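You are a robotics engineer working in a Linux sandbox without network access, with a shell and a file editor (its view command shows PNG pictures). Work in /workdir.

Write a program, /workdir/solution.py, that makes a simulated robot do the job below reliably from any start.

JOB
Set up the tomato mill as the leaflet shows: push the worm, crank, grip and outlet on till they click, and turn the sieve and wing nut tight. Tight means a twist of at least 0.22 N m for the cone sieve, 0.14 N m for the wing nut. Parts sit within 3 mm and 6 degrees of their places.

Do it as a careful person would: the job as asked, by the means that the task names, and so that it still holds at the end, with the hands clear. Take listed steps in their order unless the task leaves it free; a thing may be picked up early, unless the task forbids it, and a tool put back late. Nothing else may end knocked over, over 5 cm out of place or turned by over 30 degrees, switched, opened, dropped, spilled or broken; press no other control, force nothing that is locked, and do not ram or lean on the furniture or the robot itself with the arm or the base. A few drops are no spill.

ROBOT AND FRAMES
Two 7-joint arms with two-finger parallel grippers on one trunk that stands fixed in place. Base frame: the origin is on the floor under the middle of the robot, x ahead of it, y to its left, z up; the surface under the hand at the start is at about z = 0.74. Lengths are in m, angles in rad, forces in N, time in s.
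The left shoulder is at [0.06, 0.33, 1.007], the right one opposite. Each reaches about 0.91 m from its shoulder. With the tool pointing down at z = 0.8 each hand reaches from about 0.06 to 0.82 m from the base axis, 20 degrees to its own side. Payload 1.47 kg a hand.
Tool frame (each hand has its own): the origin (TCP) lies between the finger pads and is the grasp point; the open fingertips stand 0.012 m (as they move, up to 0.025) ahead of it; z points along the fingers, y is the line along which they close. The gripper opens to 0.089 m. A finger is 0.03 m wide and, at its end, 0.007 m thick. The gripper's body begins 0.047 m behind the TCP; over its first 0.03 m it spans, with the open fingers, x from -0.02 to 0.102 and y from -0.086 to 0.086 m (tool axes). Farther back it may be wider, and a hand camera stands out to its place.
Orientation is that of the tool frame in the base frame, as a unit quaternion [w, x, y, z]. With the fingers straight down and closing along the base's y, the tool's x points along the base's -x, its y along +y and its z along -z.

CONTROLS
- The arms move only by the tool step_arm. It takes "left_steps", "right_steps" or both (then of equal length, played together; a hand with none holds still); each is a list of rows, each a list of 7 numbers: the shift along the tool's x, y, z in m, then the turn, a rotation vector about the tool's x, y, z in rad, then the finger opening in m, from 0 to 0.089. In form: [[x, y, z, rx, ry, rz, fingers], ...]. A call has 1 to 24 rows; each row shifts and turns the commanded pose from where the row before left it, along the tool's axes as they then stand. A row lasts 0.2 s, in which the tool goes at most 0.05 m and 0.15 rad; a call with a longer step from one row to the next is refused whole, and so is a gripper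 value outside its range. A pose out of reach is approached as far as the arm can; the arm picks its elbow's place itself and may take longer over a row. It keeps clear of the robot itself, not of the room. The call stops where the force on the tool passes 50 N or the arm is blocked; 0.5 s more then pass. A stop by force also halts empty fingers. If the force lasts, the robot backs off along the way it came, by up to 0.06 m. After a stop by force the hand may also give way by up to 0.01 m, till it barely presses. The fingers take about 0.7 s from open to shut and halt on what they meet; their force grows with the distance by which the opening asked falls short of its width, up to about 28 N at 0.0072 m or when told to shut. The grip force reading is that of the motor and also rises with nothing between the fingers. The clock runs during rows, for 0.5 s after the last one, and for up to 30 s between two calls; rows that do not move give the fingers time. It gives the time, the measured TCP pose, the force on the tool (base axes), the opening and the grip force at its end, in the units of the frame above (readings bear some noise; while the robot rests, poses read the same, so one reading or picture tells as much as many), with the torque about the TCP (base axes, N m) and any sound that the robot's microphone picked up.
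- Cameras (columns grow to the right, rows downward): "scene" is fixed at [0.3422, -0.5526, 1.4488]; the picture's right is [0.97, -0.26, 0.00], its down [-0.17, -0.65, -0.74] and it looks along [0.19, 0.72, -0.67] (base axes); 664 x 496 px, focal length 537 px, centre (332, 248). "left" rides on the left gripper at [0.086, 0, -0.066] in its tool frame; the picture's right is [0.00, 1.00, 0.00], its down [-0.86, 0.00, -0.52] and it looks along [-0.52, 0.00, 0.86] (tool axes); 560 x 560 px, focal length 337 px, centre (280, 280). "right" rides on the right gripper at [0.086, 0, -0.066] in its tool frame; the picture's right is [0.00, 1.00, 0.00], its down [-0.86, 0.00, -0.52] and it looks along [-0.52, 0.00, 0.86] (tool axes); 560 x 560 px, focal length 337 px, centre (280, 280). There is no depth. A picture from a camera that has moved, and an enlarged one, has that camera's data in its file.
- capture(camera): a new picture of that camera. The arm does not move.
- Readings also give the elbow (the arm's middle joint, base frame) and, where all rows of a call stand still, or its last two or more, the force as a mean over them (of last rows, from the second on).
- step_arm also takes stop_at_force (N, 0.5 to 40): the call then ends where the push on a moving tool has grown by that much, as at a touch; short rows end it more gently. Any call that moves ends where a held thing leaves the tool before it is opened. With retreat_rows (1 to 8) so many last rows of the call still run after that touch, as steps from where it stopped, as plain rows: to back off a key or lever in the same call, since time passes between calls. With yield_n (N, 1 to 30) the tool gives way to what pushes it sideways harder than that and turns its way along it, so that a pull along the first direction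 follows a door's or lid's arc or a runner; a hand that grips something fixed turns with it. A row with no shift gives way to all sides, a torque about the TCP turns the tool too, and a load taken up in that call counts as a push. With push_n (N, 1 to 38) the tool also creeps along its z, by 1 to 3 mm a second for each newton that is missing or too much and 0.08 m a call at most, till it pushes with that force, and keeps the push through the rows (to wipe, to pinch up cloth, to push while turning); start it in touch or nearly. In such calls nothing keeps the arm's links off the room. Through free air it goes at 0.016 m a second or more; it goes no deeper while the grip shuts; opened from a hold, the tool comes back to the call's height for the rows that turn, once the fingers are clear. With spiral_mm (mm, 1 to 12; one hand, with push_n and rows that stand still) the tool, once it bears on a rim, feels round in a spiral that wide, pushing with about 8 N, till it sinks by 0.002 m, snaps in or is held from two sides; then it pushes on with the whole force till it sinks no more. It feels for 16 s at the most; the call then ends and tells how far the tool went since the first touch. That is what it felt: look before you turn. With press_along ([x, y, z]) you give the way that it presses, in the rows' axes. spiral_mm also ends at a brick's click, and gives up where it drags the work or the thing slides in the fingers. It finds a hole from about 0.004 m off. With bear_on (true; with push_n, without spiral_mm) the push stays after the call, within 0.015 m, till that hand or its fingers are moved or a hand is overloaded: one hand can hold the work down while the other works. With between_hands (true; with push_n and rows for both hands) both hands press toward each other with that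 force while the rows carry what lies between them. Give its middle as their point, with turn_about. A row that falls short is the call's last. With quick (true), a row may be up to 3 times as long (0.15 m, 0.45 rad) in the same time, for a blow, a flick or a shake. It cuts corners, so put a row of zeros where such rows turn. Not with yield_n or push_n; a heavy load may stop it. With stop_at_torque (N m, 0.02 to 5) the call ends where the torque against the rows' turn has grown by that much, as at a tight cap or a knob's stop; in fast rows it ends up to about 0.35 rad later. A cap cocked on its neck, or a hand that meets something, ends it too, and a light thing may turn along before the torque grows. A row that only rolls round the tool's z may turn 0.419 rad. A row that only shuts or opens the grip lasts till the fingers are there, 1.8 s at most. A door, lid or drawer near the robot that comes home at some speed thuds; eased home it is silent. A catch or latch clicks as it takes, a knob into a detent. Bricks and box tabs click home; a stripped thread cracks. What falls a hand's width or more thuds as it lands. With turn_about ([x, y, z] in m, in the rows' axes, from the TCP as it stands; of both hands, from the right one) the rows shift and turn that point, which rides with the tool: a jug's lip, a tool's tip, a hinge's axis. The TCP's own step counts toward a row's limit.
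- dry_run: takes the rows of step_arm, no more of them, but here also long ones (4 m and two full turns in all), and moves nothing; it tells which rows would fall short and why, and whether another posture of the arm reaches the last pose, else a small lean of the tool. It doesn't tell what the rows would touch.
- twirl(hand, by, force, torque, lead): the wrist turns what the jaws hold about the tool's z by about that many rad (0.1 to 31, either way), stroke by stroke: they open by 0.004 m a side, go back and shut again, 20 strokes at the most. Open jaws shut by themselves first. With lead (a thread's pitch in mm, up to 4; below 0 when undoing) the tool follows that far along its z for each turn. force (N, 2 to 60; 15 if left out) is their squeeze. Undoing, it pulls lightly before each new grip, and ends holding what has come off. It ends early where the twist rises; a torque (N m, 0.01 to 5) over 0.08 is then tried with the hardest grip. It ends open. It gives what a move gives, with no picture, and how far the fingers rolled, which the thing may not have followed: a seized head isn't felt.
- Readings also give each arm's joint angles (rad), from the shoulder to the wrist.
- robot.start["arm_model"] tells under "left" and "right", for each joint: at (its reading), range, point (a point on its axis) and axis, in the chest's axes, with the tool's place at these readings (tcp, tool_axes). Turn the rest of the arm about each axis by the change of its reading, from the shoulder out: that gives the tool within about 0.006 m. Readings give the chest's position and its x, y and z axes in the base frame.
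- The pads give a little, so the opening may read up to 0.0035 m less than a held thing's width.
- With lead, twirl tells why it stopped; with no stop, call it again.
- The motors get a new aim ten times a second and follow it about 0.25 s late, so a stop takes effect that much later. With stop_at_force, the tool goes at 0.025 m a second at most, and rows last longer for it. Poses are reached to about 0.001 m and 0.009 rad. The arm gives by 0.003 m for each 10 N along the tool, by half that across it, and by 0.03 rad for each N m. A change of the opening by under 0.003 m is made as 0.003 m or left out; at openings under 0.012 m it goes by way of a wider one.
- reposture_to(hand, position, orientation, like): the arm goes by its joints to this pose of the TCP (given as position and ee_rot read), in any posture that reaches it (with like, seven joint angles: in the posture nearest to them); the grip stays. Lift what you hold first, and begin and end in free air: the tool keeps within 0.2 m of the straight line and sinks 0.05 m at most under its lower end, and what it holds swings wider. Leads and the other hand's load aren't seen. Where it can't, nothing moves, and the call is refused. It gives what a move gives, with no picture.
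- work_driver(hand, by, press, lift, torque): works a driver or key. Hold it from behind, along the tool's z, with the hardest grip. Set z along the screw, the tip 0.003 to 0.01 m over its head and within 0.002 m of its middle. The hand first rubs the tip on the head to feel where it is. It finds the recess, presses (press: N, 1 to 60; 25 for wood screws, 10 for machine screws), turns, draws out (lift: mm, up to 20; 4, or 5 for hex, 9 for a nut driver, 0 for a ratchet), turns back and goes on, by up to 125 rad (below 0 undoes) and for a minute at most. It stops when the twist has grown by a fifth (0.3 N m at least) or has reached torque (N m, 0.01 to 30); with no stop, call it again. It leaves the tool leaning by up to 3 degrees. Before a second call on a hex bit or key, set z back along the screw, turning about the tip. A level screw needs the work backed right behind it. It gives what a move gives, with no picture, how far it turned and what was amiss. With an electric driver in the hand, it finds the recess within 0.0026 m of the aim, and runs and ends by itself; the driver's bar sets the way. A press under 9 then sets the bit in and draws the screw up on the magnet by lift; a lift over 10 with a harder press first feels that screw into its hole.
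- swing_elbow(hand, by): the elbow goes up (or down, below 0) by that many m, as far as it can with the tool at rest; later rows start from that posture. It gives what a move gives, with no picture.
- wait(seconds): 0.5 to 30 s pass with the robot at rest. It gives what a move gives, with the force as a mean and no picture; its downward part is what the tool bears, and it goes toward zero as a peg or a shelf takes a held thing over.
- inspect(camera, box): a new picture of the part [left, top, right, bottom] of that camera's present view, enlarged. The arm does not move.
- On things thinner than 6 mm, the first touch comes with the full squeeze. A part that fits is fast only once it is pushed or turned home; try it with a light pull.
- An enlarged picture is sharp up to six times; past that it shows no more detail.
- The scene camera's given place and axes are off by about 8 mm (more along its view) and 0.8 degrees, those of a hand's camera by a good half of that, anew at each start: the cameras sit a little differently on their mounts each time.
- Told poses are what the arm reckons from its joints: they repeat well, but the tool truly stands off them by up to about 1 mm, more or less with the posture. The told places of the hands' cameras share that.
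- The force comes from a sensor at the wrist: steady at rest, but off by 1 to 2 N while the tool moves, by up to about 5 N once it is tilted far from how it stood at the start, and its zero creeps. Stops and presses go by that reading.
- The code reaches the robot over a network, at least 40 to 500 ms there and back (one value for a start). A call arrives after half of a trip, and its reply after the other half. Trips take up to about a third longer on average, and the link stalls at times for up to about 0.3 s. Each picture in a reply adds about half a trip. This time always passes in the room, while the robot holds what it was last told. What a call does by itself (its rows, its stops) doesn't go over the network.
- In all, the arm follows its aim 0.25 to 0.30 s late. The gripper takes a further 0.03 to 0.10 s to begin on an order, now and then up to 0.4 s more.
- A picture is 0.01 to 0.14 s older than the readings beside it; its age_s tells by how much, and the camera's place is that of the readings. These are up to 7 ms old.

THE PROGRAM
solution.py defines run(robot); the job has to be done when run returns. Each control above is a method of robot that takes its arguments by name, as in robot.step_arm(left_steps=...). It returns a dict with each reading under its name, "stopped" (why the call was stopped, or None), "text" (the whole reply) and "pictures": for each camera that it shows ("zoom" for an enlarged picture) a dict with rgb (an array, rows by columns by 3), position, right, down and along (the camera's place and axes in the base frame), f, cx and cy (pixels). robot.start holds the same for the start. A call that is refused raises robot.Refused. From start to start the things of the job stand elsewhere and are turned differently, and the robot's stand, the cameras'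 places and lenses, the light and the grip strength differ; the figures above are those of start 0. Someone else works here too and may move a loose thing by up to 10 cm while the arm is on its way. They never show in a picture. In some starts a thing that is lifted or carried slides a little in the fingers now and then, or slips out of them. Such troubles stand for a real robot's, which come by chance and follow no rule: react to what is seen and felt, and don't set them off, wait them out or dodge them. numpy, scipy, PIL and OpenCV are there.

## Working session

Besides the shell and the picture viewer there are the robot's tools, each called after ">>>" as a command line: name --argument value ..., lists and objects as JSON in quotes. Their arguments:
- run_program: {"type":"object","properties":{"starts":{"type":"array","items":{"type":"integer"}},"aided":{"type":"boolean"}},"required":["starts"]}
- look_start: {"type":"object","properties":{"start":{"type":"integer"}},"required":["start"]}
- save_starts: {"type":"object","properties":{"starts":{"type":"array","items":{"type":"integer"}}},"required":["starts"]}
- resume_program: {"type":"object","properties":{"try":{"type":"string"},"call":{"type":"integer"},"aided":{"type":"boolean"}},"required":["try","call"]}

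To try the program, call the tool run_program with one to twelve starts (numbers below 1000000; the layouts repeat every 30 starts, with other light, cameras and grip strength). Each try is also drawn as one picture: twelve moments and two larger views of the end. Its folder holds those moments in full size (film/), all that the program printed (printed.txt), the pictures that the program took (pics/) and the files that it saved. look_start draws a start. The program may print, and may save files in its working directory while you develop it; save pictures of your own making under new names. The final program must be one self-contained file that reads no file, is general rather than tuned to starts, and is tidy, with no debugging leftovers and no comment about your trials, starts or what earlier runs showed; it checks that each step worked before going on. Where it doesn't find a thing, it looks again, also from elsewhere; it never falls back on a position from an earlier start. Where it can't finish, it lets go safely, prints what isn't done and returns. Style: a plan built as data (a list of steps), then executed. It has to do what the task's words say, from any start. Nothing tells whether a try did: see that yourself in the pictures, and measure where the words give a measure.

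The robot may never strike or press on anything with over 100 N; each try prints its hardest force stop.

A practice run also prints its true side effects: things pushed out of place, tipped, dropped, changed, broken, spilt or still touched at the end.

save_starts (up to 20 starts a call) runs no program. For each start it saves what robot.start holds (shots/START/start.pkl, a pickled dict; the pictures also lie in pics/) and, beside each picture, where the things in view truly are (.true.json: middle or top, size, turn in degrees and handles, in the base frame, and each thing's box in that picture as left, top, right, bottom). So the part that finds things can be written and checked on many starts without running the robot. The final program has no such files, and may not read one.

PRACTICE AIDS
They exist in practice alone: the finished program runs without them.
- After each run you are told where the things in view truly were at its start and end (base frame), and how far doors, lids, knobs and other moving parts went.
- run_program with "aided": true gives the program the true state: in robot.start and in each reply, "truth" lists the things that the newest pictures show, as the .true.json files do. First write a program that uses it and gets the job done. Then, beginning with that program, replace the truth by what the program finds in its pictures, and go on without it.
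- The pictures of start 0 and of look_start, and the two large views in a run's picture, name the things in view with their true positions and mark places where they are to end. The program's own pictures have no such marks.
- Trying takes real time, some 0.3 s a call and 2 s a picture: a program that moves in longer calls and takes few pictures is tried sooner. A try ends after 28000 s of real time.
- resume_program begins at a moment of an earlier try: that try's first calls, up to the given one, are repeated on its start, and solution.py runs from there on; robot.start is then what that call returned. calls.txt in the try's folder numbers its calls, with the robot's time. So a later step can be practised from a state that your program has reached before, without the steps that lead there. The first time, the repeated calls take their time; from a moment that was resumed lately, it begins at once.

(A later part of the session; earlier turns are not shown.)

```bash
cd /workdir && cat src/60_look.py; ./sh 074_start66 372 466 160
```

```text
# ---------------------------------------------------------------- looking

SURE = 0.42     # the score from which a close picture counts as showing a part
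PLAIN = 0.52    # the score from which one picture of a part is enough


class Lookout(Bench):
    """Finds the mill and the parts with the hand cameras."""

    def survey(self):
        """Measures the mill from close by, which also sets the cameras right, and finds all the parts."""
        rig, close = self.rig, []
        for hand, azimuths in (("right", (255, 185)), ("left", (105, 175))):
            for azimuth in azimuths:
                cameras = viewpoints(self.mill[:3, 3], 0.26, (azimuth - 10, azimuth + 10), (45, 55))
                rolled = cameras[:, :3, 0] @ rig.tool(hand)[:3, 1]
                self.look_from(hand, cameras, np.abs(rolled))
                close += [rig.picture(hand), rig.picture(hand, self.mill[:3, 3], 0.075)]
        views = [self.overview(hand, -0.09, y) for hand, y in zip(HANDS, (0.27, -0.08))]
        self.mill = calibrate(list(rig.eyes.values()), close + views, self.mill, (4, 2, 1, 0.7))
        self.fixtures[0] = MILL, self.mill
        hunches = {}
        for part in PARTS:
            score, T = self.spot(part, views + close[::4] * bool(part.shape.radius < 0.05), HANDS, usual=True)
            (self.poses if score > PLAIN else hunches)[part] = T
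        for part, hunch in hunches.items():
            self.search(part, hunch)
        worm = self.poses[WORM]
        self.fixtures.append((WORM_REST, aimed((*apply(worm, 0.1055 * Z)[:2], TABLE), Z, worm[:3, 2])))
        self.floor = TABLE

    def find_mill(self):
        """Finds the mill and its leaflet. If the pictures don't show the mill, the hands turn for others."""
        rig = self.rig
        for _ in range(4):
            views = [rig.picture(hand) for hand in HANDS]
            fits = [settle(views, MILL, guess, (0.01, 0.01, 0.001, 1e-4, 1e-4, 0.01), (12, 8, 6, 4, 3, 2), play=0.005)
                    for view in views
                    for guess in sweep([Chart(view, ())], MILL, [shift(z=TABLE + AXIS_HEIGHT)],
                                       ((0.35, -0.4), (0.9, 0.6)), count=2)]
            mill, support = max(fits, key=lambda entry: entry[1], default=(None, 0))
            if support > 0.32:
                break
            for hand in HANDS:
                rig.glide(hand, rig.tool(hand) @ turn(0.5 * Z * np.sign(rig.joints(hand)[6])))
        else:
            raise Setback("the mill is nowhere to be seen")
        self.mill = calibrate(list(rig.eyes.values()), views, mill, (14, 10, 7, 5, 3, 2, 1))
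        self.fixtures = [(MILL, self.mill)]
        guesses = sweep([Chart(view, self.fixtures) for view in views], LEAFLET,
                        [shift(z=TABLE) @ turn(Z * yaw) for yaw in np.arange(-0.15, 0.16, 0.015)],
                        self.mill[:2, 3] + ((0.07, -0.1), (0.24, 0.25)), count=6)
        fits = [settle(views, LEAFLET, guess, (0.01, 0.01, 0.001, 1e-4, 0.01, 0.05), (10, 6, 4, 2), self.fixtures)
                for guess in guesses]
        self.fixtures += [(LEAFLET, T) for T, _ in sorted(fits, key=lambda entry: -entry[1])[:1]]

    def overview(self, hand, x, y):
        """A picture of the counter from high above a place, given in the mill's frame."""
        self.look_from(hand, viewpoints(apply(self.mill, (x, y, -AXIS_HEIGHT)), 0.42, (180,), (70, 80, 90)),
                       np.repeat((0.4, 0.1, 0), 12))
        return self.rig.picture(hand)

    def close_look(self, hand, part, guess, *rivals):
        """Fits a resting part in an enlarged picture; gives its score and pose. A rival has to fit clearly better."""
        view = self.rig.picture(hand, apply(guess, part.shape.middle), part.shape.radius + 0.015)
        best = 0.0, guess
        for start in (guess, *rivals) if view else ():
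            score, T = examine([view], part, start, self.things(part), (4, 2.5, 1.5, 1, 0.7))
            best = (score, T) if score > best[0] + 0.04 else best
        return best

    def spot(self, part, views, hands, usual, fallen=False):
        """Seeks the part in pictures, and has the hands look closely where it seems to be; gives a score and a pose."""
        best = 0.0, self.mill
        for score, guess in candidates(views, part, self.things(part), self.mill[:2, 3] + WORKTOP, usual):
            for hand in sorted(hands, key=lambda hand: apart(self.rig.tool(hand), guess)[0]):
                if score > 0.2 and best[0] < PLAIN + 0.15 * fallen and self.in_sight(hand, part, guess) > 0.35:
                    rivals = end_for_end(part, guess) if fallen or part is WORM else ()
                    best = max(best, self.close_look(hand, part, guess, *rivals), key=by_score)
        return best

    def search(self, part, near):
        """Looks for a part from several places, first near the given pose."""
        self.poses.pop(part, None)
        start = np.clip((inverse(self.mill) @ near)[:2, 3], (-0.2, -0.15), (0.04, 0.33))
        places = [start, (-0.15, -0.08), (-0.15, 0.25), (0.06, -0.1), (0.06, 0.2), (-0.2, 0.08), (0.0, 0.35)]
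        best = 0.0, near
        for x, y in sorted(places, key=lambda place: np.linalg.norm(place - start)):
            hand = "left" if self.mill[1, 3] + y > 0.1 else "right"
            with contextlib.suppress(Setback):
                view = self.overview(hand, *self.rng.normal((x, y), 0.01 * min(len(self.blamed), 3)))
                for usual in (True, False):
                    if best[0] < PLAIN + 0.1:
                        best = max(best, self.spot(part, [view], [hand], usual, fallen=True), key=by_score)
            if best[0] > PLAIN:
                break
        if best[0] < SURE:
            raise Setback(f"the {part.name} is nowhere to be seen")
        self.poses[part] = best[1]

    def in_sight(self, hand, part, T):
        """The share of a part at T that a hand's camera has in plain view."""
        rig, eye = self.rig, self.rig.eyes[hand]
        camera = rig.tool(hand) @ eye.mount
        gripper = [(shape(rig.gap(hand)), rig.tool(hand)) for shape in (fingers, knuckles)]
        loads = [(load.shape, rig.tool(holder) @ inside) for holder, (load, inside) in self.held.items()]
        cover = np.concatenate([shape.front(inverse(camera) @ at) for shape, at in gripper + loads + self.things(part)])
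        dots = apply(inverse(camera) @ T, part.shape.dots)
        framed = np.abs(dots[:, :2]).max(1) * eye.f < dots[:, 2] * (eye.size / 2 - 10)
        balls = np.concatenate([np.c_[arm.bulk(rig.joints(name))[0], arm.radii][(arm.link < 6) | (name != hand)]
                                for name, arm in rig.arms.items()]
                               + [swept(rig.tool(other(hand))[None], hand_balls(rig.gap(other(hand))))])
        centres = apply(inverse(camera), balls[:, :3])
        along = np.clip(dots @ centres.T / (dots ** 2).sum(1, keepdims=True), 0, 1)
        behind_arm = (np.linalg.norm(along[..., None] * dots[:, None] - centres, axis=2) < balls[:, 3] + 0.012).any(1)
        return np.mean(framed & ~behind_arm & ~hidden(dots, cover))

    def glance(self, hand):
        """Checks the loose parts that a hand's camera sees, and seeks any that are gone; tells if one has moved."""
        shown = [part for part in self.loose() if self.in_sight(hand, part, self.poses[part]) > 0.7]
        view, moved, gone = self.rig.picture(hand) if shown else None, False, {}
        for part in shown:
            was = self.poses[part]
            T, support = settle([view], part.shape, was, freedom(part, was), (3, 2), self.things(part), 150)
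            if support > 0.45 and apart(T, was)[0] < 0.007:
                continue
            score, T = self.close_look(hand, part, was)
            if score < SURE - 0.1:
                gone[part] = self.poses.pop(part)
            elif apart(T, was)[0] > 0.012:
                self.poses[part], moved = T, True
        for part, place in gone.items():
            self.search(part, place)
        return moved or bool(gone)


 372 rp l p=[ -0.03 228.2 0.82] F=[-1.2 -2.6 -0.8] g=31.1/27.5 dq 0.01 
 373 wait l {'seconds': 0.5} p=[ 0.07 227.9 0.42] F=[-1.1 -2.2 -1. ] g=31.1/28.3 
[374] load sieve 0.36 change in tool [ 0.54 0.07 -0.37 0.1 -0.02 0.13] middle [ -0.6 207.27 0.42]
 375 s l {'stop_at_force': 20} p=[ -0.47 221.55 -0.44] F=[-1.1 -2.5 -0.8] g=31.1/27.9 de 3 
[375] < line_up (left .) . cpu 3.3
[375] > slide (left . . . True True)
 376 s l {'stop_at_force': 4} p=[ 0.37 179.04 -2.46] F=[-0.3 -2. -1. ] g=31.1/28.2 de 15 STOP | stopped in row 24 (left hand): the force on the tool changed by 
 377 s l {'push_n': 2.80, 'yield_n': 2} p=[ 0.87 178.24 -2.16] F=[ 1.2 2.9 -1.9] g=31.1/28.2 de 0 
 378 s l {'push_n': 3.80, 'spiral_mm': 3} p=[ 2.77 172.64 -5.06] F=[ 0.1 -1.3 -0.6] g=30.8/27.6 de 3 STOP | the left tool went since the first touch: [0.00, -0.
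[378] < slide (left . . . True True) False cpu 0.0
 379 s l {'yield_n': 3} p=[ 2.21 234.24 -4.36] F=[-1.2 -2.3 -1. ] g=30.8/27.8 de 22 
[379] > put_down (left)
[379] > line_up (left .)
 380 rp l p=[-22.27 266.48 32.12] F=[-0.7 -2.1 -1.5] g=30.8/27.4 dq 0.01 
 381 rp l p=[-50.32 304.55 94.9 ] F=[-0.1 -1.6 -0.9] g=30.8/28.2 dq 0.02 
 382 rp l p=[-65.41 274.81 16.67] F=[ 0.3 -0.8 -1.4] g=30.8/27.9 dq 0.02 
 383 rp l p=[-74.23 256.35 -12.08] F=[ 0.5 0.1 -1.3] g=30.8/27.7 dq 0.01 
 384 rp l p=[-73.28 220.66 -3.92] F=[ 0.4 1.1 -1.1] g=30.8/28.1 dq 0.02 
 385 rp l p=[-63.52 154.87 51.57] F=[ 1.4 1.1 -1.1] g=30.8/27.3 dq 0.01 
 386 rp l p=[-78.96 191.84 -14.36] F=[ 0.7 1.4 -1.2] g=30.8/28.1 dq 0.01 
 387 wait l {'seconds': 0.5} p=[-78.66 191.64 -14.37] F=[ 0.8 1.3 -1.5] g=30.8/27.7 
[388] load sieve 0.33 change in tool [-1. 0.13 -0.27 0.03 -0.3 -0.2 ] middle [-78.58 190.38 -35.17]
 389 s l {'stop_at_force': 20} p=[-77.6 192.25 -20.84] F=[ 1.2 0.9 -1.2] g=30.8/28.1 de 7 
[389] < line_up (left .) . cpu 3.1
[389] > slide (left . . .)
 390 s l {'stop_at_force': 4} p=[-77.91 192.33 -31.44] F=[1.3 1.6 0. ] g=30.8/28.0 de 7 STOP | stopped in row 9 (left hand): the force on the tool changed by as
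 391 s l {'push_n': 1.0, 'yield_n': 6} p=[-77.91 192.43 -31.44] F=[1.4 1.5 0.1] g=30.8/27.7 de 0 
 392 s l {'stop_at_force': 4} p=[-77.71 192.83 -31.54] F=[1.3 1.1 0.3] g=30.8/27.7 de 0 STOP | stopped in row 3 (left hand): the force on the tool changed by as
 393 s l {'push_n': 1.0, 'yield_n': 6} p=[-77.71 192.83 -31.54] F=[1.5 1.2 0.4] g=30.8/27.9 de 0 
 394 s l {'stop_at_force': 4} p=[-77.81 192.73 -31.64] F=[1.7 1.8 0.4] g=30.8/27.7 de 1 STOP | stopped in row 3 (left hand): the force on the tool changed by as
 395 s l {'push_n': 1.0, 'yield_n': 6} p=[-77.71 192.73 -31.64] F=[ 1.5 1.7 -0.6] g=30.8/27.9 de 1 
 396 s l {'stop_at_force': 4} p=[-77.41 193.03 -31.74] F=[1.4 1.5 0.2] g=30.8/28.2 de 0 STOP | stopped in row 3 (left hand): the force on the tool changed by as
 397 s l {'push_n': 1.0, 'yield_n': 6} p=[-77.51 192.93 -31.64] F=[ 1.3 1.5 -0.3] g=30.8/27.9 de 0 
 398 s l {'stop_at_force': 4} p=[-77.51 192.83 -31.74] F=[1.5 1.6 0.1] g=30.8/28.2 de 1 STOP | stopped in row 3 (left hand): the force on the tool changed by as
 399 s l {'push_n': 1.0, 'yield_n': 6} p=[-77.41 193.03 -31.84] F=[1.2 1.8 2.1] g=30.8/27.6 de 1 
[399] < slide (left . . .) False cpu 0.1
 400 s l {'stop_at_force': 20} p=[-78.38 192.6 6.76] F=[ 1.1 1.8 -1.4] g=30.8/28.0 de 25 
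turn the sieve tight: the sieve did not come down on the counter
[400] SNAPSHOT setback real 1107s cpu 168s rss 337
[401] load sieve 0.40 change in tool [-20.19 -0.47 9.32 0.41 1.97 1.53] middle [-81.55 189.2 -35.57]
[401] > put_on (sieve)
[401] > line_up (left .)
 402 rp l p=[-55.43 208.11 93.78] F=[ 0.3 1.1 -1.9] g=29.5/28.3 dq 0.02 
 403 rp l p=[-72.28 234.95 -9.66] F=[-0.1 -0.3 -1.7] g=28.1/27.5 dq 0.01 
 404 rp l p=[-65.58 237.86 -10.36] F=[-0.9 -1.6 -1.8] g=28.1/26.8 dq 0.01 
 405 rp l p=[-48.48 249.52 22.42] F=[-1.7 -1.7 -0.9] g=27.2/27.2 dq 0.01 
 406 rp l p=[ 6.8 266.36 22.08] F=[-1. -2.1 -1.3] g=27.2/27.7 dq 0.02 
 407 rp l p=[ 1.41 250.22 -4.59] F=[-0.4 -0.2 -0.8] g=27.2/27.5 dq 0.01 
 408 wait l {'seconds': 0.5} p=[ 1.21 250.22 -4.89] F=[-1.2 -2.1 -1.2] g=27.2/27.6 
[409] load sieve 0.48 change in tool [-7.96 -0.29 2.56 -0.65 11.92 -0.28] middle [ 1.75 198.43 -5.14]
[409] > put_down (left)
[409] > line_up (left .)
 410 s l {'stop_at_force': 8} p=[-14.73 255.97 -14.37] F=[-0.8 -1.9 -1.2] g=27.2/27.4 de 13 
 411 rp l p=[-36.95 270.74 -23.87] F=[-0.4 -2. -1.4] g=27.2/27.9 dq 0.01 
 412 rp l p=[-54.07 290.12 -24.17] F=[-0.6 -0.9 -1.1] g=26.8/27.5 dq 0.01 
 413 rp l p=[-74.68 171.49 59.46] F=[ 0.3 0.1 -1.3] g=26.8/27.2 dq 0.01 
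 414 rp l p=[-72.75 200.04 15.23] F=[ 0.9 0.7 -0.1] g=0.0/22.9 dq 0.02 STOP stopped (left hand): the held thing left the tool; the commanded pose is now the mea
turn the sieve tight: the left arm stopped on its way: stopped (left hand): the held thing left the tool; the commanded pose is now the measured one
[414] SNAPSHOT setback real 1132s cpu 174s rss 337
 415 s l p=[-72.75 200.04 15.23] F=[ 0.6 1. -0.5] g=12.1/0.0 de 0 
 416 s l {'stop_at_force': 15} p=[-91.88 166.07 60.89] F=[ 1. 0.8 -0.1] g=12.1/0.1 de 36 
[416] > search (sieve .)
 417 rp l p=[-124.14 149.87 192.43] F=[ 0.7 -0.2 -0.1] g=12.1/0.1 dq 0.02 
 418 wait l {'seconds': 0.5} p=[-123.84 149.67 192.43] F=[ 0.9 -0.1 -0.3] g=12.1/0.0 
[420] close_look left sieve 0.76 [639.94 381.17 794.41] moved [0.14 0. ]
[420] > put_on (sieve)
[420] < boxed_in (sieve) () cpu 3.4
[420] < handling (sieve . . ()) (Way(0.85 left w43 tilt75 at [ -61. 211. -130.] z [ 0.48 0.84 -0.26]) Way(0.18 left w43 tilt75 at [-0. 51. -0.] z [ 0.25 -0.26 -
[420] < handling (sieve . . (hopper outlet cup pusher dish)) (Way(0.32 left w43 tilt75 at [ -61. 211. -130.] z [ 0.48 0.84 -0.26]) Way(0.18 left w43 tilt75 at [
[420] > set_aside (outlet (.))
[420] < handling (outlet . . () (. . . . . . . . . . . . . . . . . . . . . . (Way(0.30 left w42 tilt60 at [ -33. 101. -130.] z [ 0.87 -0. -0.5 ]) Way(0.34 left 
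[420] > pick (outlet Way(0.30 left w42 tilt60 at [ -33. 101. -130.] z [ 0.87 -0. -0.5 ]))
 421 rp l p=[-102.62 37.05 121.34] F=[ 0.6 -1.8 0.1] g=12.1/0.1 dq 0.07 
 422 rp l p=[-95.26 100.45 -64.63] F=[ 0. -1.3 0.5] g=12.1/0.1 dq 0.02 
 423 wait l {'seconds': 0.5} p=[-94.76 100.55 -64.63] F=[ 0.3 -1.3 0.3] g=12.1/0.1 
 424 s l p=[-94.76 100.55 -64.63] F=[ 0.4 -1.4 0.4] g=57.6/0.0 de 0 
[425] close_look left outlet 0.86 [667.48 272.9 759.49] moved [2.3 0. ]
[426] < glance (left) False cpu 0.1
[426] < glance (right) False cpu 0.0
 427 s l {'stop_at_force': 5} p=[-44.18 103.32 -94.95] F=[ 0. -0.9 0.4] g=57.6/0.1 de 47 
 428 s l p=[-43.88 103.22 -94.35] F=[ 0. -1. 1.6] g=41.2/28.1 de 1 
 429 s l {'stop_at_force': 8} p=[-43.56 102.92 -55.35] F=[-0.4 -1.1 0. ] g=41.2/27.5 de 40 
[430] load outlet 0.69 change in tool [ 0.87 -0.02 -0.23 0.07 -1.07 0.18] middle [-33.68 102.48 -70.81]
[430] > put_down (left .)
[430] > line_up (left .)
 431 rp l p=[-157.73 -134.09 -71.7 ] F=[-1.2 -2. 0. ] g=41.2/28.1 dq 0.03 
 432 wait l {'seconds': 0.5} p=[-157.93 -134.19 -71.8 ] F=[-1.1 -1.9 -0.2] g=41.2/28.3 
[433] load outlet 0.72 change in tool [ 0.49 -0.02 -0.36 -0.15 -1.57 -0.32] middle [-149.71 -139.03 -86.03]
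 434 s l {'stop_at_force': 20} p=[-159.53 -136.55 -79.28] F=[-0.5 -2.3 -0.1] g=41.2/27.2 de 18 
 435 s l {'stop_at_force': 20} p=[-158.63 -134.65 -79.28] F=[-0.6 -1.9 0. ] g=41.2/27.6 de 1 
[435] < line_up (left .) . cpu 1.5
[435] > slide (left . . .)
 436 s l {'stop_at_force': 4} p=[-158.46 -134.45 -94.58] F=[-0.8 -1.7 0.3] g=41.2/27.9 de 16 STOP | stopped in row 10 (left hand): the force on the tool changed
 437 s l {'push_n': 2.3, 'yield_n': 6} p=[-158.36 -134.35 -94.88] F=[ 0.1 -2.3 2.8] g=41.2/27.7 de 1 
[437] < slide (left . . .) True cpu 0.0
 438 s l p=[-158.47 -134.25 -96.08] F=[-0.9 -2. 0.4] g=52.7/0.1 de 1 
 439 s l {'stop_at_force': 15} p=[-205.2 -108.33 -68.19] F=[-0.6 -2.5 0.1] g=52.7/0.1 de 39 
[440] close_look left outlet 0.86 [552.01 30.67 759.28] moved [1.34 0. ]
[440] < set_aside (outlet (.)) True cpu 9.1
[440] < handling (sieve . . ()) (Way(0.72 left w43 tilt75 at [ -61. 211. -130.] z [ 0.48 0.84 -0.26]) Way(0.31 left w43 tilt75 at [-0. 51. -0.] z [ 0.25 -0.26 -
[440] < handling (sieve . . (hopper cup pusher dish)) (Way(0.16 left w43 tilt60 at [ -61. 211. -130.] z [ 0.84 0.22 -0.5 ]) Way(0.35 left w43 tilt60 at [-0. 51.
[440] > set_aside (cup (.))
[440] < handling (cup . . () (. . . . . . . . . . . . . . . . . . . . . . . . (Way(0.26 left w56 tilt15 at [ -93. 280. -130.] z [ 0.22 -0.13 -0.97]) Way(0.42 le
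[440] > pick (cup Way(0.26 left w56 tilt15 at [ -93. 280. -130.] z [ 0.22 -0.13 -0.97]))
 441 rp l p=[-204.47 -107.48 -10.86] F=[-0.5 -2. -0.1] g=52.7/0.1 dq 0.01 
 442 rp l p=[-33.24 256.25 122.93] F=[ 0.4 -0.3 0.2] g=52.7/0.1 dq 0.01 
 443 rp l p=[-107.98 288.78 -24.53] F=[ 0.1 -1.4 -0.4] g=52.7/0.0 dq 0.01 
 444 wait l {'seconds': 0.5} p=[-108.08 288.48 -24.73] F=[ 0.1 -1.7 0. ] g=52.7/0.0 
 445 s l p=[-108.08 288.48 -24.73] F=[-0.1 -1.4 -0.3] g=71.6/0.0 de 0 
[446] close_look left cup 0.75 [607.59 450.73 763.36] moved [1.05 0. ]
[447] < glance (left) False cpu 0.1
[448] < glance (right) False cpu 0.2
 449 s l {'stop_at_force': 5} p=[-95.08 282.11 -82.75] F=[-0.2 -1.7 -0.2] g=71.6/0.0 de 44 
 450 s l p=[-95.28 282.11 -82.95] F=[ 0. -1.2 -0.1] g=0.0/22.1 de 0 
 451 s l p=[-95.18 282.11 -82.95] F=[-0.3 -1.3 0. ] g=72.0/0.0 de 0 
 452 s l {'stop_at_force': 20} p=[-108.43 290.13 -24.44] F=[ 0.4 -1.6 -0.7] g=72.0/0.1 de 44 
turn the sieve tight: the fingers did not close on the cup
[452] SNAPSHOT setback real 1225s cpu 202s rss 337
[452] > put_on (sieve)
[452] < boxed_in (sieve) () cpu 2.5
[452] < handling (sieve . . ()) (Way(0.75 left w43 tilt75 at [ -61. 211. -130.] z [ 0.48 0.84 -0.26]) Way(0.24 left w43 tilt75 at [-0. 51. -0.] z [ 0.25 -0.26 -
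[452] < handling (sieve . . (hopper cup pusher dish outlet)) (Way(0.30 left w43 tilt60 at [ -61. 211. -130.] z [ 0.87 0. -0.5 ]) Way(0.26 left w43 tilt60 at [-0
[452] > pick (sieve Way(0.75 left w43 tilt75 at [ -61. 211. -130.] z [ 0.48 0.84 -0.26]))
 453 s l p=[-108.33 290.13 -24.54] F=[ 0.3 -1.3 -0.9] g=59.2/0.1 de 0 
 454 rp l p=[-185.15 108.79 12.23] F=[ 0.5 0.5 -0.5] g=59.2/0.1 dq 0.11 
 455 rp l p=[-159.76 157.27 -61.62] F=[ 0.6 1.5 -1.1] g=59.2/0.0 dq 0.01 
 456 rp l p=[-94.36 151.32 -63.48] F=[ 0.3 2.6 -0.7] g=59.2/0.1 dq 0.02 
 457 wait l {'seconds': 0.5} p=[-94.46 151.62 -63.58] F=[ 0.3 2.2 -0.8] g=59.2/0.1 
[458] close_look left sieve 0.42 [640.89 384.74 794.38] moved [3.69 0. ]
[460] close_look left cup 0.06 [609.37 448.36 763.37] moved [2.97 0. ]
[460] > search (cup .)
 461 rp l p=[-120.97 108.27 -46.71] F=[ 0.3 2.7 -0.9] g=59.2/0.1 dq 0.01 
 462 rp l p=[-89.22 171.73 53.24] F=[ 0.5 2.3 -1.1] g=59.2/0.1 dq 0.01 
 463 rp l p=[-94.64 244.94 192.78] F=[ 0.5 0.6 -1.3] g=59.2/0.1 dq 0.02 
 464 wait l {'seconds': 0.5} p=[-95.14 245.74 192.68] F=[ 0.3 0.8 -0.6] g=59.2/0.0 
[466] close_look left cup 0.85 [642.28 521.37 762.93] moved [0.5 0. ]
[466] < glance (left) True cpu 1.2
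turn the sieve tight: a part has been moved
[466] SNAPSHOT setback real 1247s cpu 209s rss 337
[466] > put_on (sieve)
[466] < boxed_in (sieve) () cpu 2.4
[466] < handling (sieve . . ()) (Way(0.42 left w43 tilt60 at [ -61. 211. -130.] z [ 0.61 0.61 -0.5 ]) Way(0.37 left w43 tilt60 at [-0. 51. -0.] z [ 0.43 -0.5 -0
[466] < handling (sieve . . (hopper pusher dish outlet cup)) (Way(0.42 left w43 tilt60 at [ -61. 211. -130.] z [ 0.61 0.61 -0.5 ]) Way(0.37 left w43 tilt60 at [
[466] > pick (sieve Way(0.42 left w43 tilt60 at [ -61. 211. -130.] z [ 0.61 0.61 -0.5 ]))
```

```bash
cd /workdir && ./sh 074_start66 623 820 150 | grep -v " wait \| rp "
```

```text
[623] on mill pusher 0.81 141 [ 0.13 -0.37 -0.63] tilt 0.4 roll 179.7 middle [-0.06 -0.02 87.37]
[623] SNAPSHOT pusher done real 1573s cpu 256s rss 337
[623] ===== set the cup under the outlet
[623] > put_on (cup)
[623] < handling (cup . . ()) (Way(0.20 left w56 tilt45 at [ -59. 351. -130.] z [ 0.61 0.35 -0.71]) Way(0.30 left w56 tilt45 at [ -0. 188. -130.] z [ 
[623] > pick (cup Way(0.20 left w56 tilt45 at [ -59. 351. -130.] z [ 0.61 0.35 -0.71]))
 627 s l p=[-99.98 326.63 -43.13] F=[ 0.8 -0.2 -0.4] g=72.4/0.0 de 0 
[628] close_look left cup 0.81 [643.4 524.17 763.4 ] moved [3.05 0. ]
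[629] < glance (left) False cpu 0.1
[630] < glance (right) False cpu 0.1
 631 s l {'stop_at_force': 5} p=[-63.63 350.78 -84.86] F=[ 0.5 -0.4 -0.4] g=72.4/0.1 de 64 
 632 s l p=[-63.63 350.78 -84.56] F=[ 0.7 -0.2 0.2] g=54.7/27.5 de 1 
 633 s l {'stop_at_force': 8} p=[-64.3 350.37 -45.26] F=[ 1. -0.1 -1.2] g=54.4/21.3 de 37 
[634] load cup 0.35 change in tool [ 9.79 0.24 1.52 0.04 -2.55 -0.02] middle [-62.91 351.34 -74.8 ]
[634] > line_up (left .)
set the cup under the outlet: the left arm stopped on its way: stopped (left hand): the held thing left the tool; the commanded pose is now the measur
[635] SNAPSHOT setback real 1589s cpu 259s rss 337
 636 s l p=[-64.23 350.47 -44.85] F=[ 0.7 0. -0.7] g=12.1/0.1 de 0 
 637 s l {'stop_at_force': 15} p=[-101.47 329.76 -2.59] F=[ 1.4 -0.4 -0.3] g=12.1/0.2 de 65 
[637] > search (cup .)
[641] close_look left cup 0.8 [643.9 526.43 763.11] moved [0.9 0. ]
[641] > put_on (cup)
[641] < handling (cup . . ()) (Way(0.43 left w56 tilt45 at [ -57. 356. -130.] z [ 0.61 0.35 -0.71]) Way(0.34 left w56 tilt45 at [ -0. 188. -130.] z [ 
[641] > pick (cup Way(0.43 left w56 tilt45 at [ -57. 356. -130.] z [ 0.61 0.35 -0.71]))
 644 s l p=[-99.61 331.49 -42.34] F=[ 0.9 -0.4 -0.7] g=72.0/0.0 de 0 
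[645] close_look left cup 0.81 [643.48 527.44 763.5 ] moved [1.16 0. ]
[646] < glance (left) False cpu 0.1
[647] < glance (right) False cpu 0.1
 648 s l {'stop_at_force': 5} p=[-63.34 353.83 -85.81] F=[ 0.4 -0.8 -0.4] g=72.0/0.2 de 65 
 649 s l p=[-63.44 353.73 -85.51] F=[ 0.4 -0.8 -0.4] g=54.4/27.3 de 1 
 650 s l {'stop_at_force': 8} p=[-63.22 353.77 -45.91] F=[ 0.1 -0.3 -1.3] g=54.4/28.0 de 38 
[651] load cup 0.85 change in tool [-0.67 0.21 -1.51 0.12 -0.05 -0.37] middle [-57.63 357.41 -65.98]
[651] > line_up (left .)
[662] load cup 0.80 change in tool [ 0.06 -0.02 0.06 -0.17 0.09 0.02] middle [ 0.52 187.38 -94.99]
 663 s l {'stop_at_force': 20} p=[ -3.74 193.06 -79.79] F=[-1.4 -2.3 -1.6] g=54.4/28.1 de 6 
[663] < line_up (left .) . cpu 1.3
[663] > slide (left . . . False True)
 664 s l {'stop_at_force': 4} p=[ -3.65 193.45 -85.6 ] F=[-1.1 -2.6 -0.2] g=54.4/28.0 de 4 STOP | stopped in row 4 (left hand): the force on the tool 
 665 s l {'push_n': 1.19, 'yield_n': 6} p=[ -4.05 193.65 -85.59] F=[-1.2 -3. 1.7] g=54.4/28.0 de 0 
[665] < slide (left . . . False True) True cpu 0.0
[665] > true_up (cup)
 666 s l p=[ -4.05 193.45 -86.89] F=[-1.1 -2.2 -0.8] g=66.4/0.0 de 0 
 667 s l {'stop_at_force': 15} p=[-25.86 229.54 -45.09] F=[-1.4 -2.3 -0.8] g=66.4/0.0 de 37 
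[673] on mill cup 0.78 235 [-0.79 1.61 0.06] tilt 0.0 roll -89.9 middle [ -1.25 189.31 -106.94]
[673] > lead_on (cup)
[674] on mill cup 0.77 235 [-0.76 1.61 0.08] tilt 0.0 roll -89.9 middle [ -1.22 189.3 -106.93]
 680 s l p=[-25.85 231.77 -41.76] F=[-1.3 -2.2 -0.8] g=72.4/0.0 de 0 
 681 s l {'stop_at_force': 5} p=[ -4.51 194.22 -85.75] F=[-1.5 -1.9 -0.9] g=72.4/0.0 de 37 
 682 s l {'stop_at_force': 4} p=[ -4.21 196.32 -84.65] F=[-1.3 -2.2 -0.8] g=72.4/0.1 de 2 
 683 s l {'stop_at_force': 4} p=[ -4.51 195.32 -85.55] F=[-1.5 -2.1 -0.7] g=72.4/0.0 de 2 
 684 s l p=[ -4.51 195.52 -85.15] F=[-1.2 -2.1 -0.9] g=54.4/28.0 de 1 
[685] load cup 0.82 change in tool [-1.93 0.24 0.06 -0.39 0.28 0.41] middle [ -0.21 188.45 -106.12]
 686 s l {'stop_at_force': 12} p=[ -4.59 194.92 -85.65] F=[-0.5 -1.7 1.3] g=54.4/27.7 de 1 
 687 s l p=[ -5.29 194.02 -87.05] F=[-1.4 -2.1 -1. ] g=66.4/0.1 de 0 
 688 s l {'stop_at_force': 15} p=[-26.18 231.29 -43.82] F=[-0.7 -2.3 -1.1] g=66.4/0.1 de 37 
[693] on mill cup 0.78 234 [-0.43 1.66 0.06] tilt 0.0 roll -89.9 middle [ -0.88 189.36 -106.95]
[693] > lead_on (cup)
[694] on mill cup 0.79 234 [-0.41 1.58 0.04] tilt 0.0 roll -89.9 middle [ -0.87 189.28 -106.96]
 700 s l p=[-24.81 231.21 -41.9 ] F=[-1.5 -1.7 -1. ] g=72.4/0.2 de 0 
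 701 s l {'stop_at_force': 5} p=[ -4.54 195.4 -85.31] F=[-1.3 -1.8 -0.7] g=72.4/0.1 de 38 
 702 s l p=[ -4.54 195.3 -85.41] F=[-1. -1.6 -0.7] g=54.4/27.4 de 0 
[703] load cup 0.80 change in tool [-2.01 0.27 0.5 -0.18 0.11 0.21] middle [ 0.01 188.13 -106.07]
 704 s l {'stop_at_force': 12} p=[ -5.11 195.43 -85.15] F=[-0.2 -1.8 1. ] g=54.4/27.5 de 1 
 705 s l p=[ -5.31 195.23 -86.25] F=[-1.4 -2.3 -1. ] g=66.4/0.0 de 1 
 706 s l {'stop_at_force': 15} p=[-26.8 231.52 -44.03] F=[-1.7 -2.4 -0.9] g=66.4/0.2 de 38 
[711] on mill cup 0.78 235 [-0.89 1.36 0.05] tilt 0.0 roll -89.7 middle [ -1.34 189.06 -106.95]
[711] > lead_on (cup)
[712] on mill cup 0.79 235 [-0.89 1.35 0.04] tilt 0.0 roll -89.7 middle [ -1.35 189.04 -106.97]
 718 s l p=[-25.85 230.93 -42.32] F=[-1.3 -2. -1. ] g=72.4/0.1 de 0 
 719 s l {'stop_at_force': 5} p=[ -4.81 195.15 -84.87] F=[-1.1 -2.1 -1. ] g=72.4/0.2 de 38 
 720 s l p=[ -4.81 194.65 -85.17] F=[-0.9 -2.1 -1. ] g=54.4/27.7 de 1 
[721] load cup 0.80 change in tool [-1.52 0.26 0.45 -0.19 0.09 0.29] middle [ -0.52 187.81 -105.84]
 722 s l {'stop_at_force': 12} p=[ -4.75 194.72 -84.71] F=[-2.4 -2.2 2. ] g=54.4/27.9 de 2 
 723 s l p=[ -4.75 195.02 -85.81] F=[-1.5 -2.3 -0.7] g=66.4/0.2 de 1 
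 724 s l {'stop_at_force': 15} p=[-26.25 231.91 -42.99] F=[-1. -2.3 -1.1] g=66.4/0.1 de 37 
[730] on mill cup 0.78 235 [-0.54 1.13 0.07] tilt 0.0 roll -90.0 middle [ -0.99 188.83 -106.93]
[730] > check (cup)
[731] on mill cup 0.78 235 [-0.51 1.12 0.09] tilt 0.0 roll -90.0 middle [ -0.97 188.81 -106.91]
[731] SNAPSHOT cup done real 1709s cpu 268s rss 337
[731] ===== set the dish under the sieve
[731] > put_on (dish)
[731] < handling (dish . . ()) (Way(0.40 left w4 tilt60 at [ 56. 302. -131.] z [ 0.87 0.02 -0.5 ]) Way(0.55 left w4 tilt60 at [ -0. 103. -130.] z [ 0.
[731] > pick (dish Way(0.40 left w4 tilt60 at [ 56. 302. -131.] z [ 0.87 0.02 -0.5 ]))
 732 s l p=[-96.07 194.97 -18.1 ] F=[ 0.3 -1.1 -0.5] g=16.4/0.0 de 0 
[735] close_look left dish 0.84 [755.85 474.4 758.19] moved [2.71 0.2 ]
[736] < glance (left) False cpu 0.1
[736] < glance (right) False cpu 0.0
 737 s l {'stop_at_force': 5} p=[ 29.35 263.62 -90.53] F=[-0.1 -0.9 -0.5] g=16.4/0.1 de 48 
 738 s l p=[ 29.45 263.62 -90.53] F=[ 0.2 -1. -0.4] g=4.0/26.0 de 0 
 739 s l {'stop_at_force': 8} p=[ 29.06 263.97 -51.53] F=[ 0. -1. -2.2] g=4.0/26.6 de 34 
[740] load dish 0.90 change in tool [ 0.17 -1.03 -1.53 -0.29 1.01 0.11] middle [ 54.05 305.15 -72.33]
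[740] > line_up (left .)
[746] load dish 0.78 change in tool [-0.05 -0.02 0.03 0.06 -0.45 -0.09] middle [ -0.03 102.58 -99.47]
 747 s l {'stop_at_force': 20} p=[-25.02 61.2 -85.78] F=[ 0.3 -0.9 -2.1] g=4.0/26.1 de 9 
[747] < line_up (left .) . cpu 1.4
[747] > slide (left . . . False True)
 748 s l {'stop_at_force': 4} p=[-25.12 61.3 -90.68] F=[-0.1 -1.1 0. ] g=4.0/25.8 de 6 
 749 s l {'push_n': 1.0, 'yield_n': 6} p=[-25.22 61.3 -90.38] F=[ 0.1 -0.9 -1.2] g=4.0/25.9 de 1 
[749] < slide (left . . . False True) True cpu 0.0
[749] > true_up (dish)
 750 s l p=[-25.02 61.3 -90.08] F=[ 0.2 -0.5 -0.3] g=16.0/0.1 de 0 
 751 s l {'stop_at_force': 15} p=[-76.72 61.23 -59.58] F=[ 0.5 -0.9 -0.5] g=16.0/0.0 de 48 
[752] on mill dish 0.76 227 [-0.21 -1.31 0.14] tilt 0.0 roll -0.2 middle [ 1.06 102.49 -111.86]
[752] > lead_on (dish)
[753] on mill dish 0.77 227 [-0.17 -1.32 0.14] tilt 0.0 roll -0.2 middle [ 1.07 102.53 -111.86]
 754 s l {'stop_at_force': 5} p=[-24.89 62.98 -90.57] F=[ 0. -1. -0.5] g=16.0/0.1 de 51 
 755 s l p=[-24.89 62.68 -90.37] F=[ 0. -1. -0.4] g=4.0/25.7 de 1 
[756] load dish 0.83 change in tool [-1.05 -1.02 -1.12 -0.3 0.95 0.33] middle [ 0.95 102.59 -111.62]
 757 s l {'stop_at_force': 12} p=[-24.92 61.81 -89.21] F=[ 0.7 -1.2 0.4] g=4.0/26.3 de 6 
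 758 s l p=[-25.32 61.91 -90.11] F=[ 0.5 -0.9 -0.2] g=16.0/0.1 de 1 
 759 s l {'stop_at_force': 15} p=[-77.32 61.05 -59. ] F=[ 0.1 -1. -0.1] g=16.0/0.0 de 48 
[760] on mill dish 0.75 226 [ 0.51 -0.64 0.19] tilt 0.0 roll -0.0 middle [ 0.39 103.21 -111.81]
[760] > check (dish)
[761] on mill dish 0.77 226 [ 0.53 -0.61 0.2 ] tilt 0.0 roll 0.0 middle [ 0.36 103.23 -111.8 ]
[761] SNAPSHOT dish done real 1745s cpu 271s rss 337
[761] ===== see that the cup is still in its place
[761] > put_on (cup)
[761] > true_up (cup)
[762] on mill cup 0.67 147 [-0.01 1.47 0.11] tilt 0.0 roll -90.0 middle [ -0.47 189.17 -106.89]
[762] > lead_on (cup)
[763] on mill cup 0.66 147 [-0.03 1.43 0.12] tilt 0.0 roll -90.0 middle [ -0.49 189.13 -106.88]
 769 s l p=[-24.27 231.53 -42.42] F=[-1.4 -2.3 -0.7] g=72.0/0.0 de 0 
 770 s l {'stop_at_force': 5} p=[ -4.14 194.55 -84.77] F=[-1.4 -2.3 -0.4] g=72.0/0.1 de 36 
 771 s l p=[ -3.54 195.05 -84.87] F=[-1. -1.9 -0.1] g=54.4/27.3 de 1 
[772] load cup 0.84 change in tool [-1.06 0.24 0.84 -0.07 0.3 0.09] middle [ 0.59 188.11 -106.02]
 773 s l {'stop_at_force': 12} p=[ -4.55 194.78 -84.27] F=[-0.1 -1.7 2.1] g=54.4/27.6 de 2 
 774 s l p=[ -5.46 194.48 -85.87] F=[-0.8 -2.2 -0.9] g=66.4/0.0 de 0 
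 775 s l {'stop_at_force': 15} p=[-26.92 231.85 -43.33] F=[-1.6 -2.2 -1. ] g=66.4/0.0 de 37 
[779] on mill cup 0.78 235 [-0.17 1.37 0.06] tilt 0.0 roll -90.1 middle [ -0.63 189.07 -106.94]
[779] > lead_on (cup)
[780] on mill cup 0.78 235 [-0.25 1.35 0.06] tilt 0.0 roll -90.1 middle [ -0.71 189.05 -106.94]
 786 s l p=[-24.9 231.47 -42.15] F=[-1.1 -2. -0.3] g=72.4/0.1 de 0 
 787 s l {'stop_at_force': 5} p=[ -3.68 195.05 -85.37] F=[-0.8 -2.3 -0.4] g=72.4/0.1 de 36 
 788 s l p=[ -3.98 195.05 -85.57] F=[-0.9 -1.9 -0.4] g=54.4/27.6 de 0 
[789] load cup 0.85 change in tool [-1.73 0.21 -0.18 -0.13 0.34 0.06] middle [ 0.1 188.04 -106.17]
 790 s l {'stop_at_force': 12} p=[ -4.91 195.29 -85.51] F=[-0.7 -2.1 0. ] g=54.4/28.1 de 1 
 791 s l p=[ -4.61 194.09 -86.01] F=[-1. -2.2 -0.5] g=66.4/0.0 de 2 
 792 s l {'stop_at_force': 15} p=[-25.94 231.75 -44.22] F=[-1.2 -2.6 -0.7] g=66.4/0.0 de 37 
[797] on mill cup 0.78 236 [-0.65 1.81 0.08] tilt 0.0 roll -90.4 middle [ -1.1 189.51 -106.93]
[797] > lead_on (cup)
[798] on mill cup 0.77 236 [-0.64 1.81 0.07] tilt 0.0 roll -90.4 middle [ -1.1 189.5 -106.93]
 804 s l p=[-25.27 232.42 -42.38] F=[-1.5 -2.4 -0.7] g=72.4/0.1 de 0 
 805 s l {'stop_at_force': 5} p=[ -4.03 195.07 -84.91] F=[-1.2 -1.8 -0.3] g=72.4/0.1 de 36 
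 806 s l p=[ -4.13 195.27 -84.71] F=[-1.3 -2.2 -0.2] g=54.4/27.6 de 0 
[807] load cup 0.84 change in tool [-1.16 0.23 0.34 -0.26 0.47 0.24] middle [ -0.56 188.43 -105.88]
 808 s l {'stop_at_force': 12} p=[ -4.65 194.92 -84.64] F=[-0.5 -1.4 1.7] g=54.4/27.6 de 1 
 809 s l p=[ -5.05 194.41 -85.84] F=[-1.1 -2.1 -0.4] g=66.4/0.0 de 0 
 810 s l {'stop_at_force': 15} p=[-26.02 231.28 -44.28] F=[-1. -1.8 -0.9] g=66.4/0.2 de 37 
[816] on mill cup 0.79 235 [-0.59 1.33 0.04] tilt 0.0 roll -90.4 middle [ -1.05 189.03 -106.96]
[816] > check (cup)
[817] on mill cup 0.79 235 [-0.61 1.38 0.02] tilt 0.0 roll -90.4 middle [ -1.06 189.08 -106.98]
[817] SNAPSHOT cup done real 1807s cpu 278s rss 337
```

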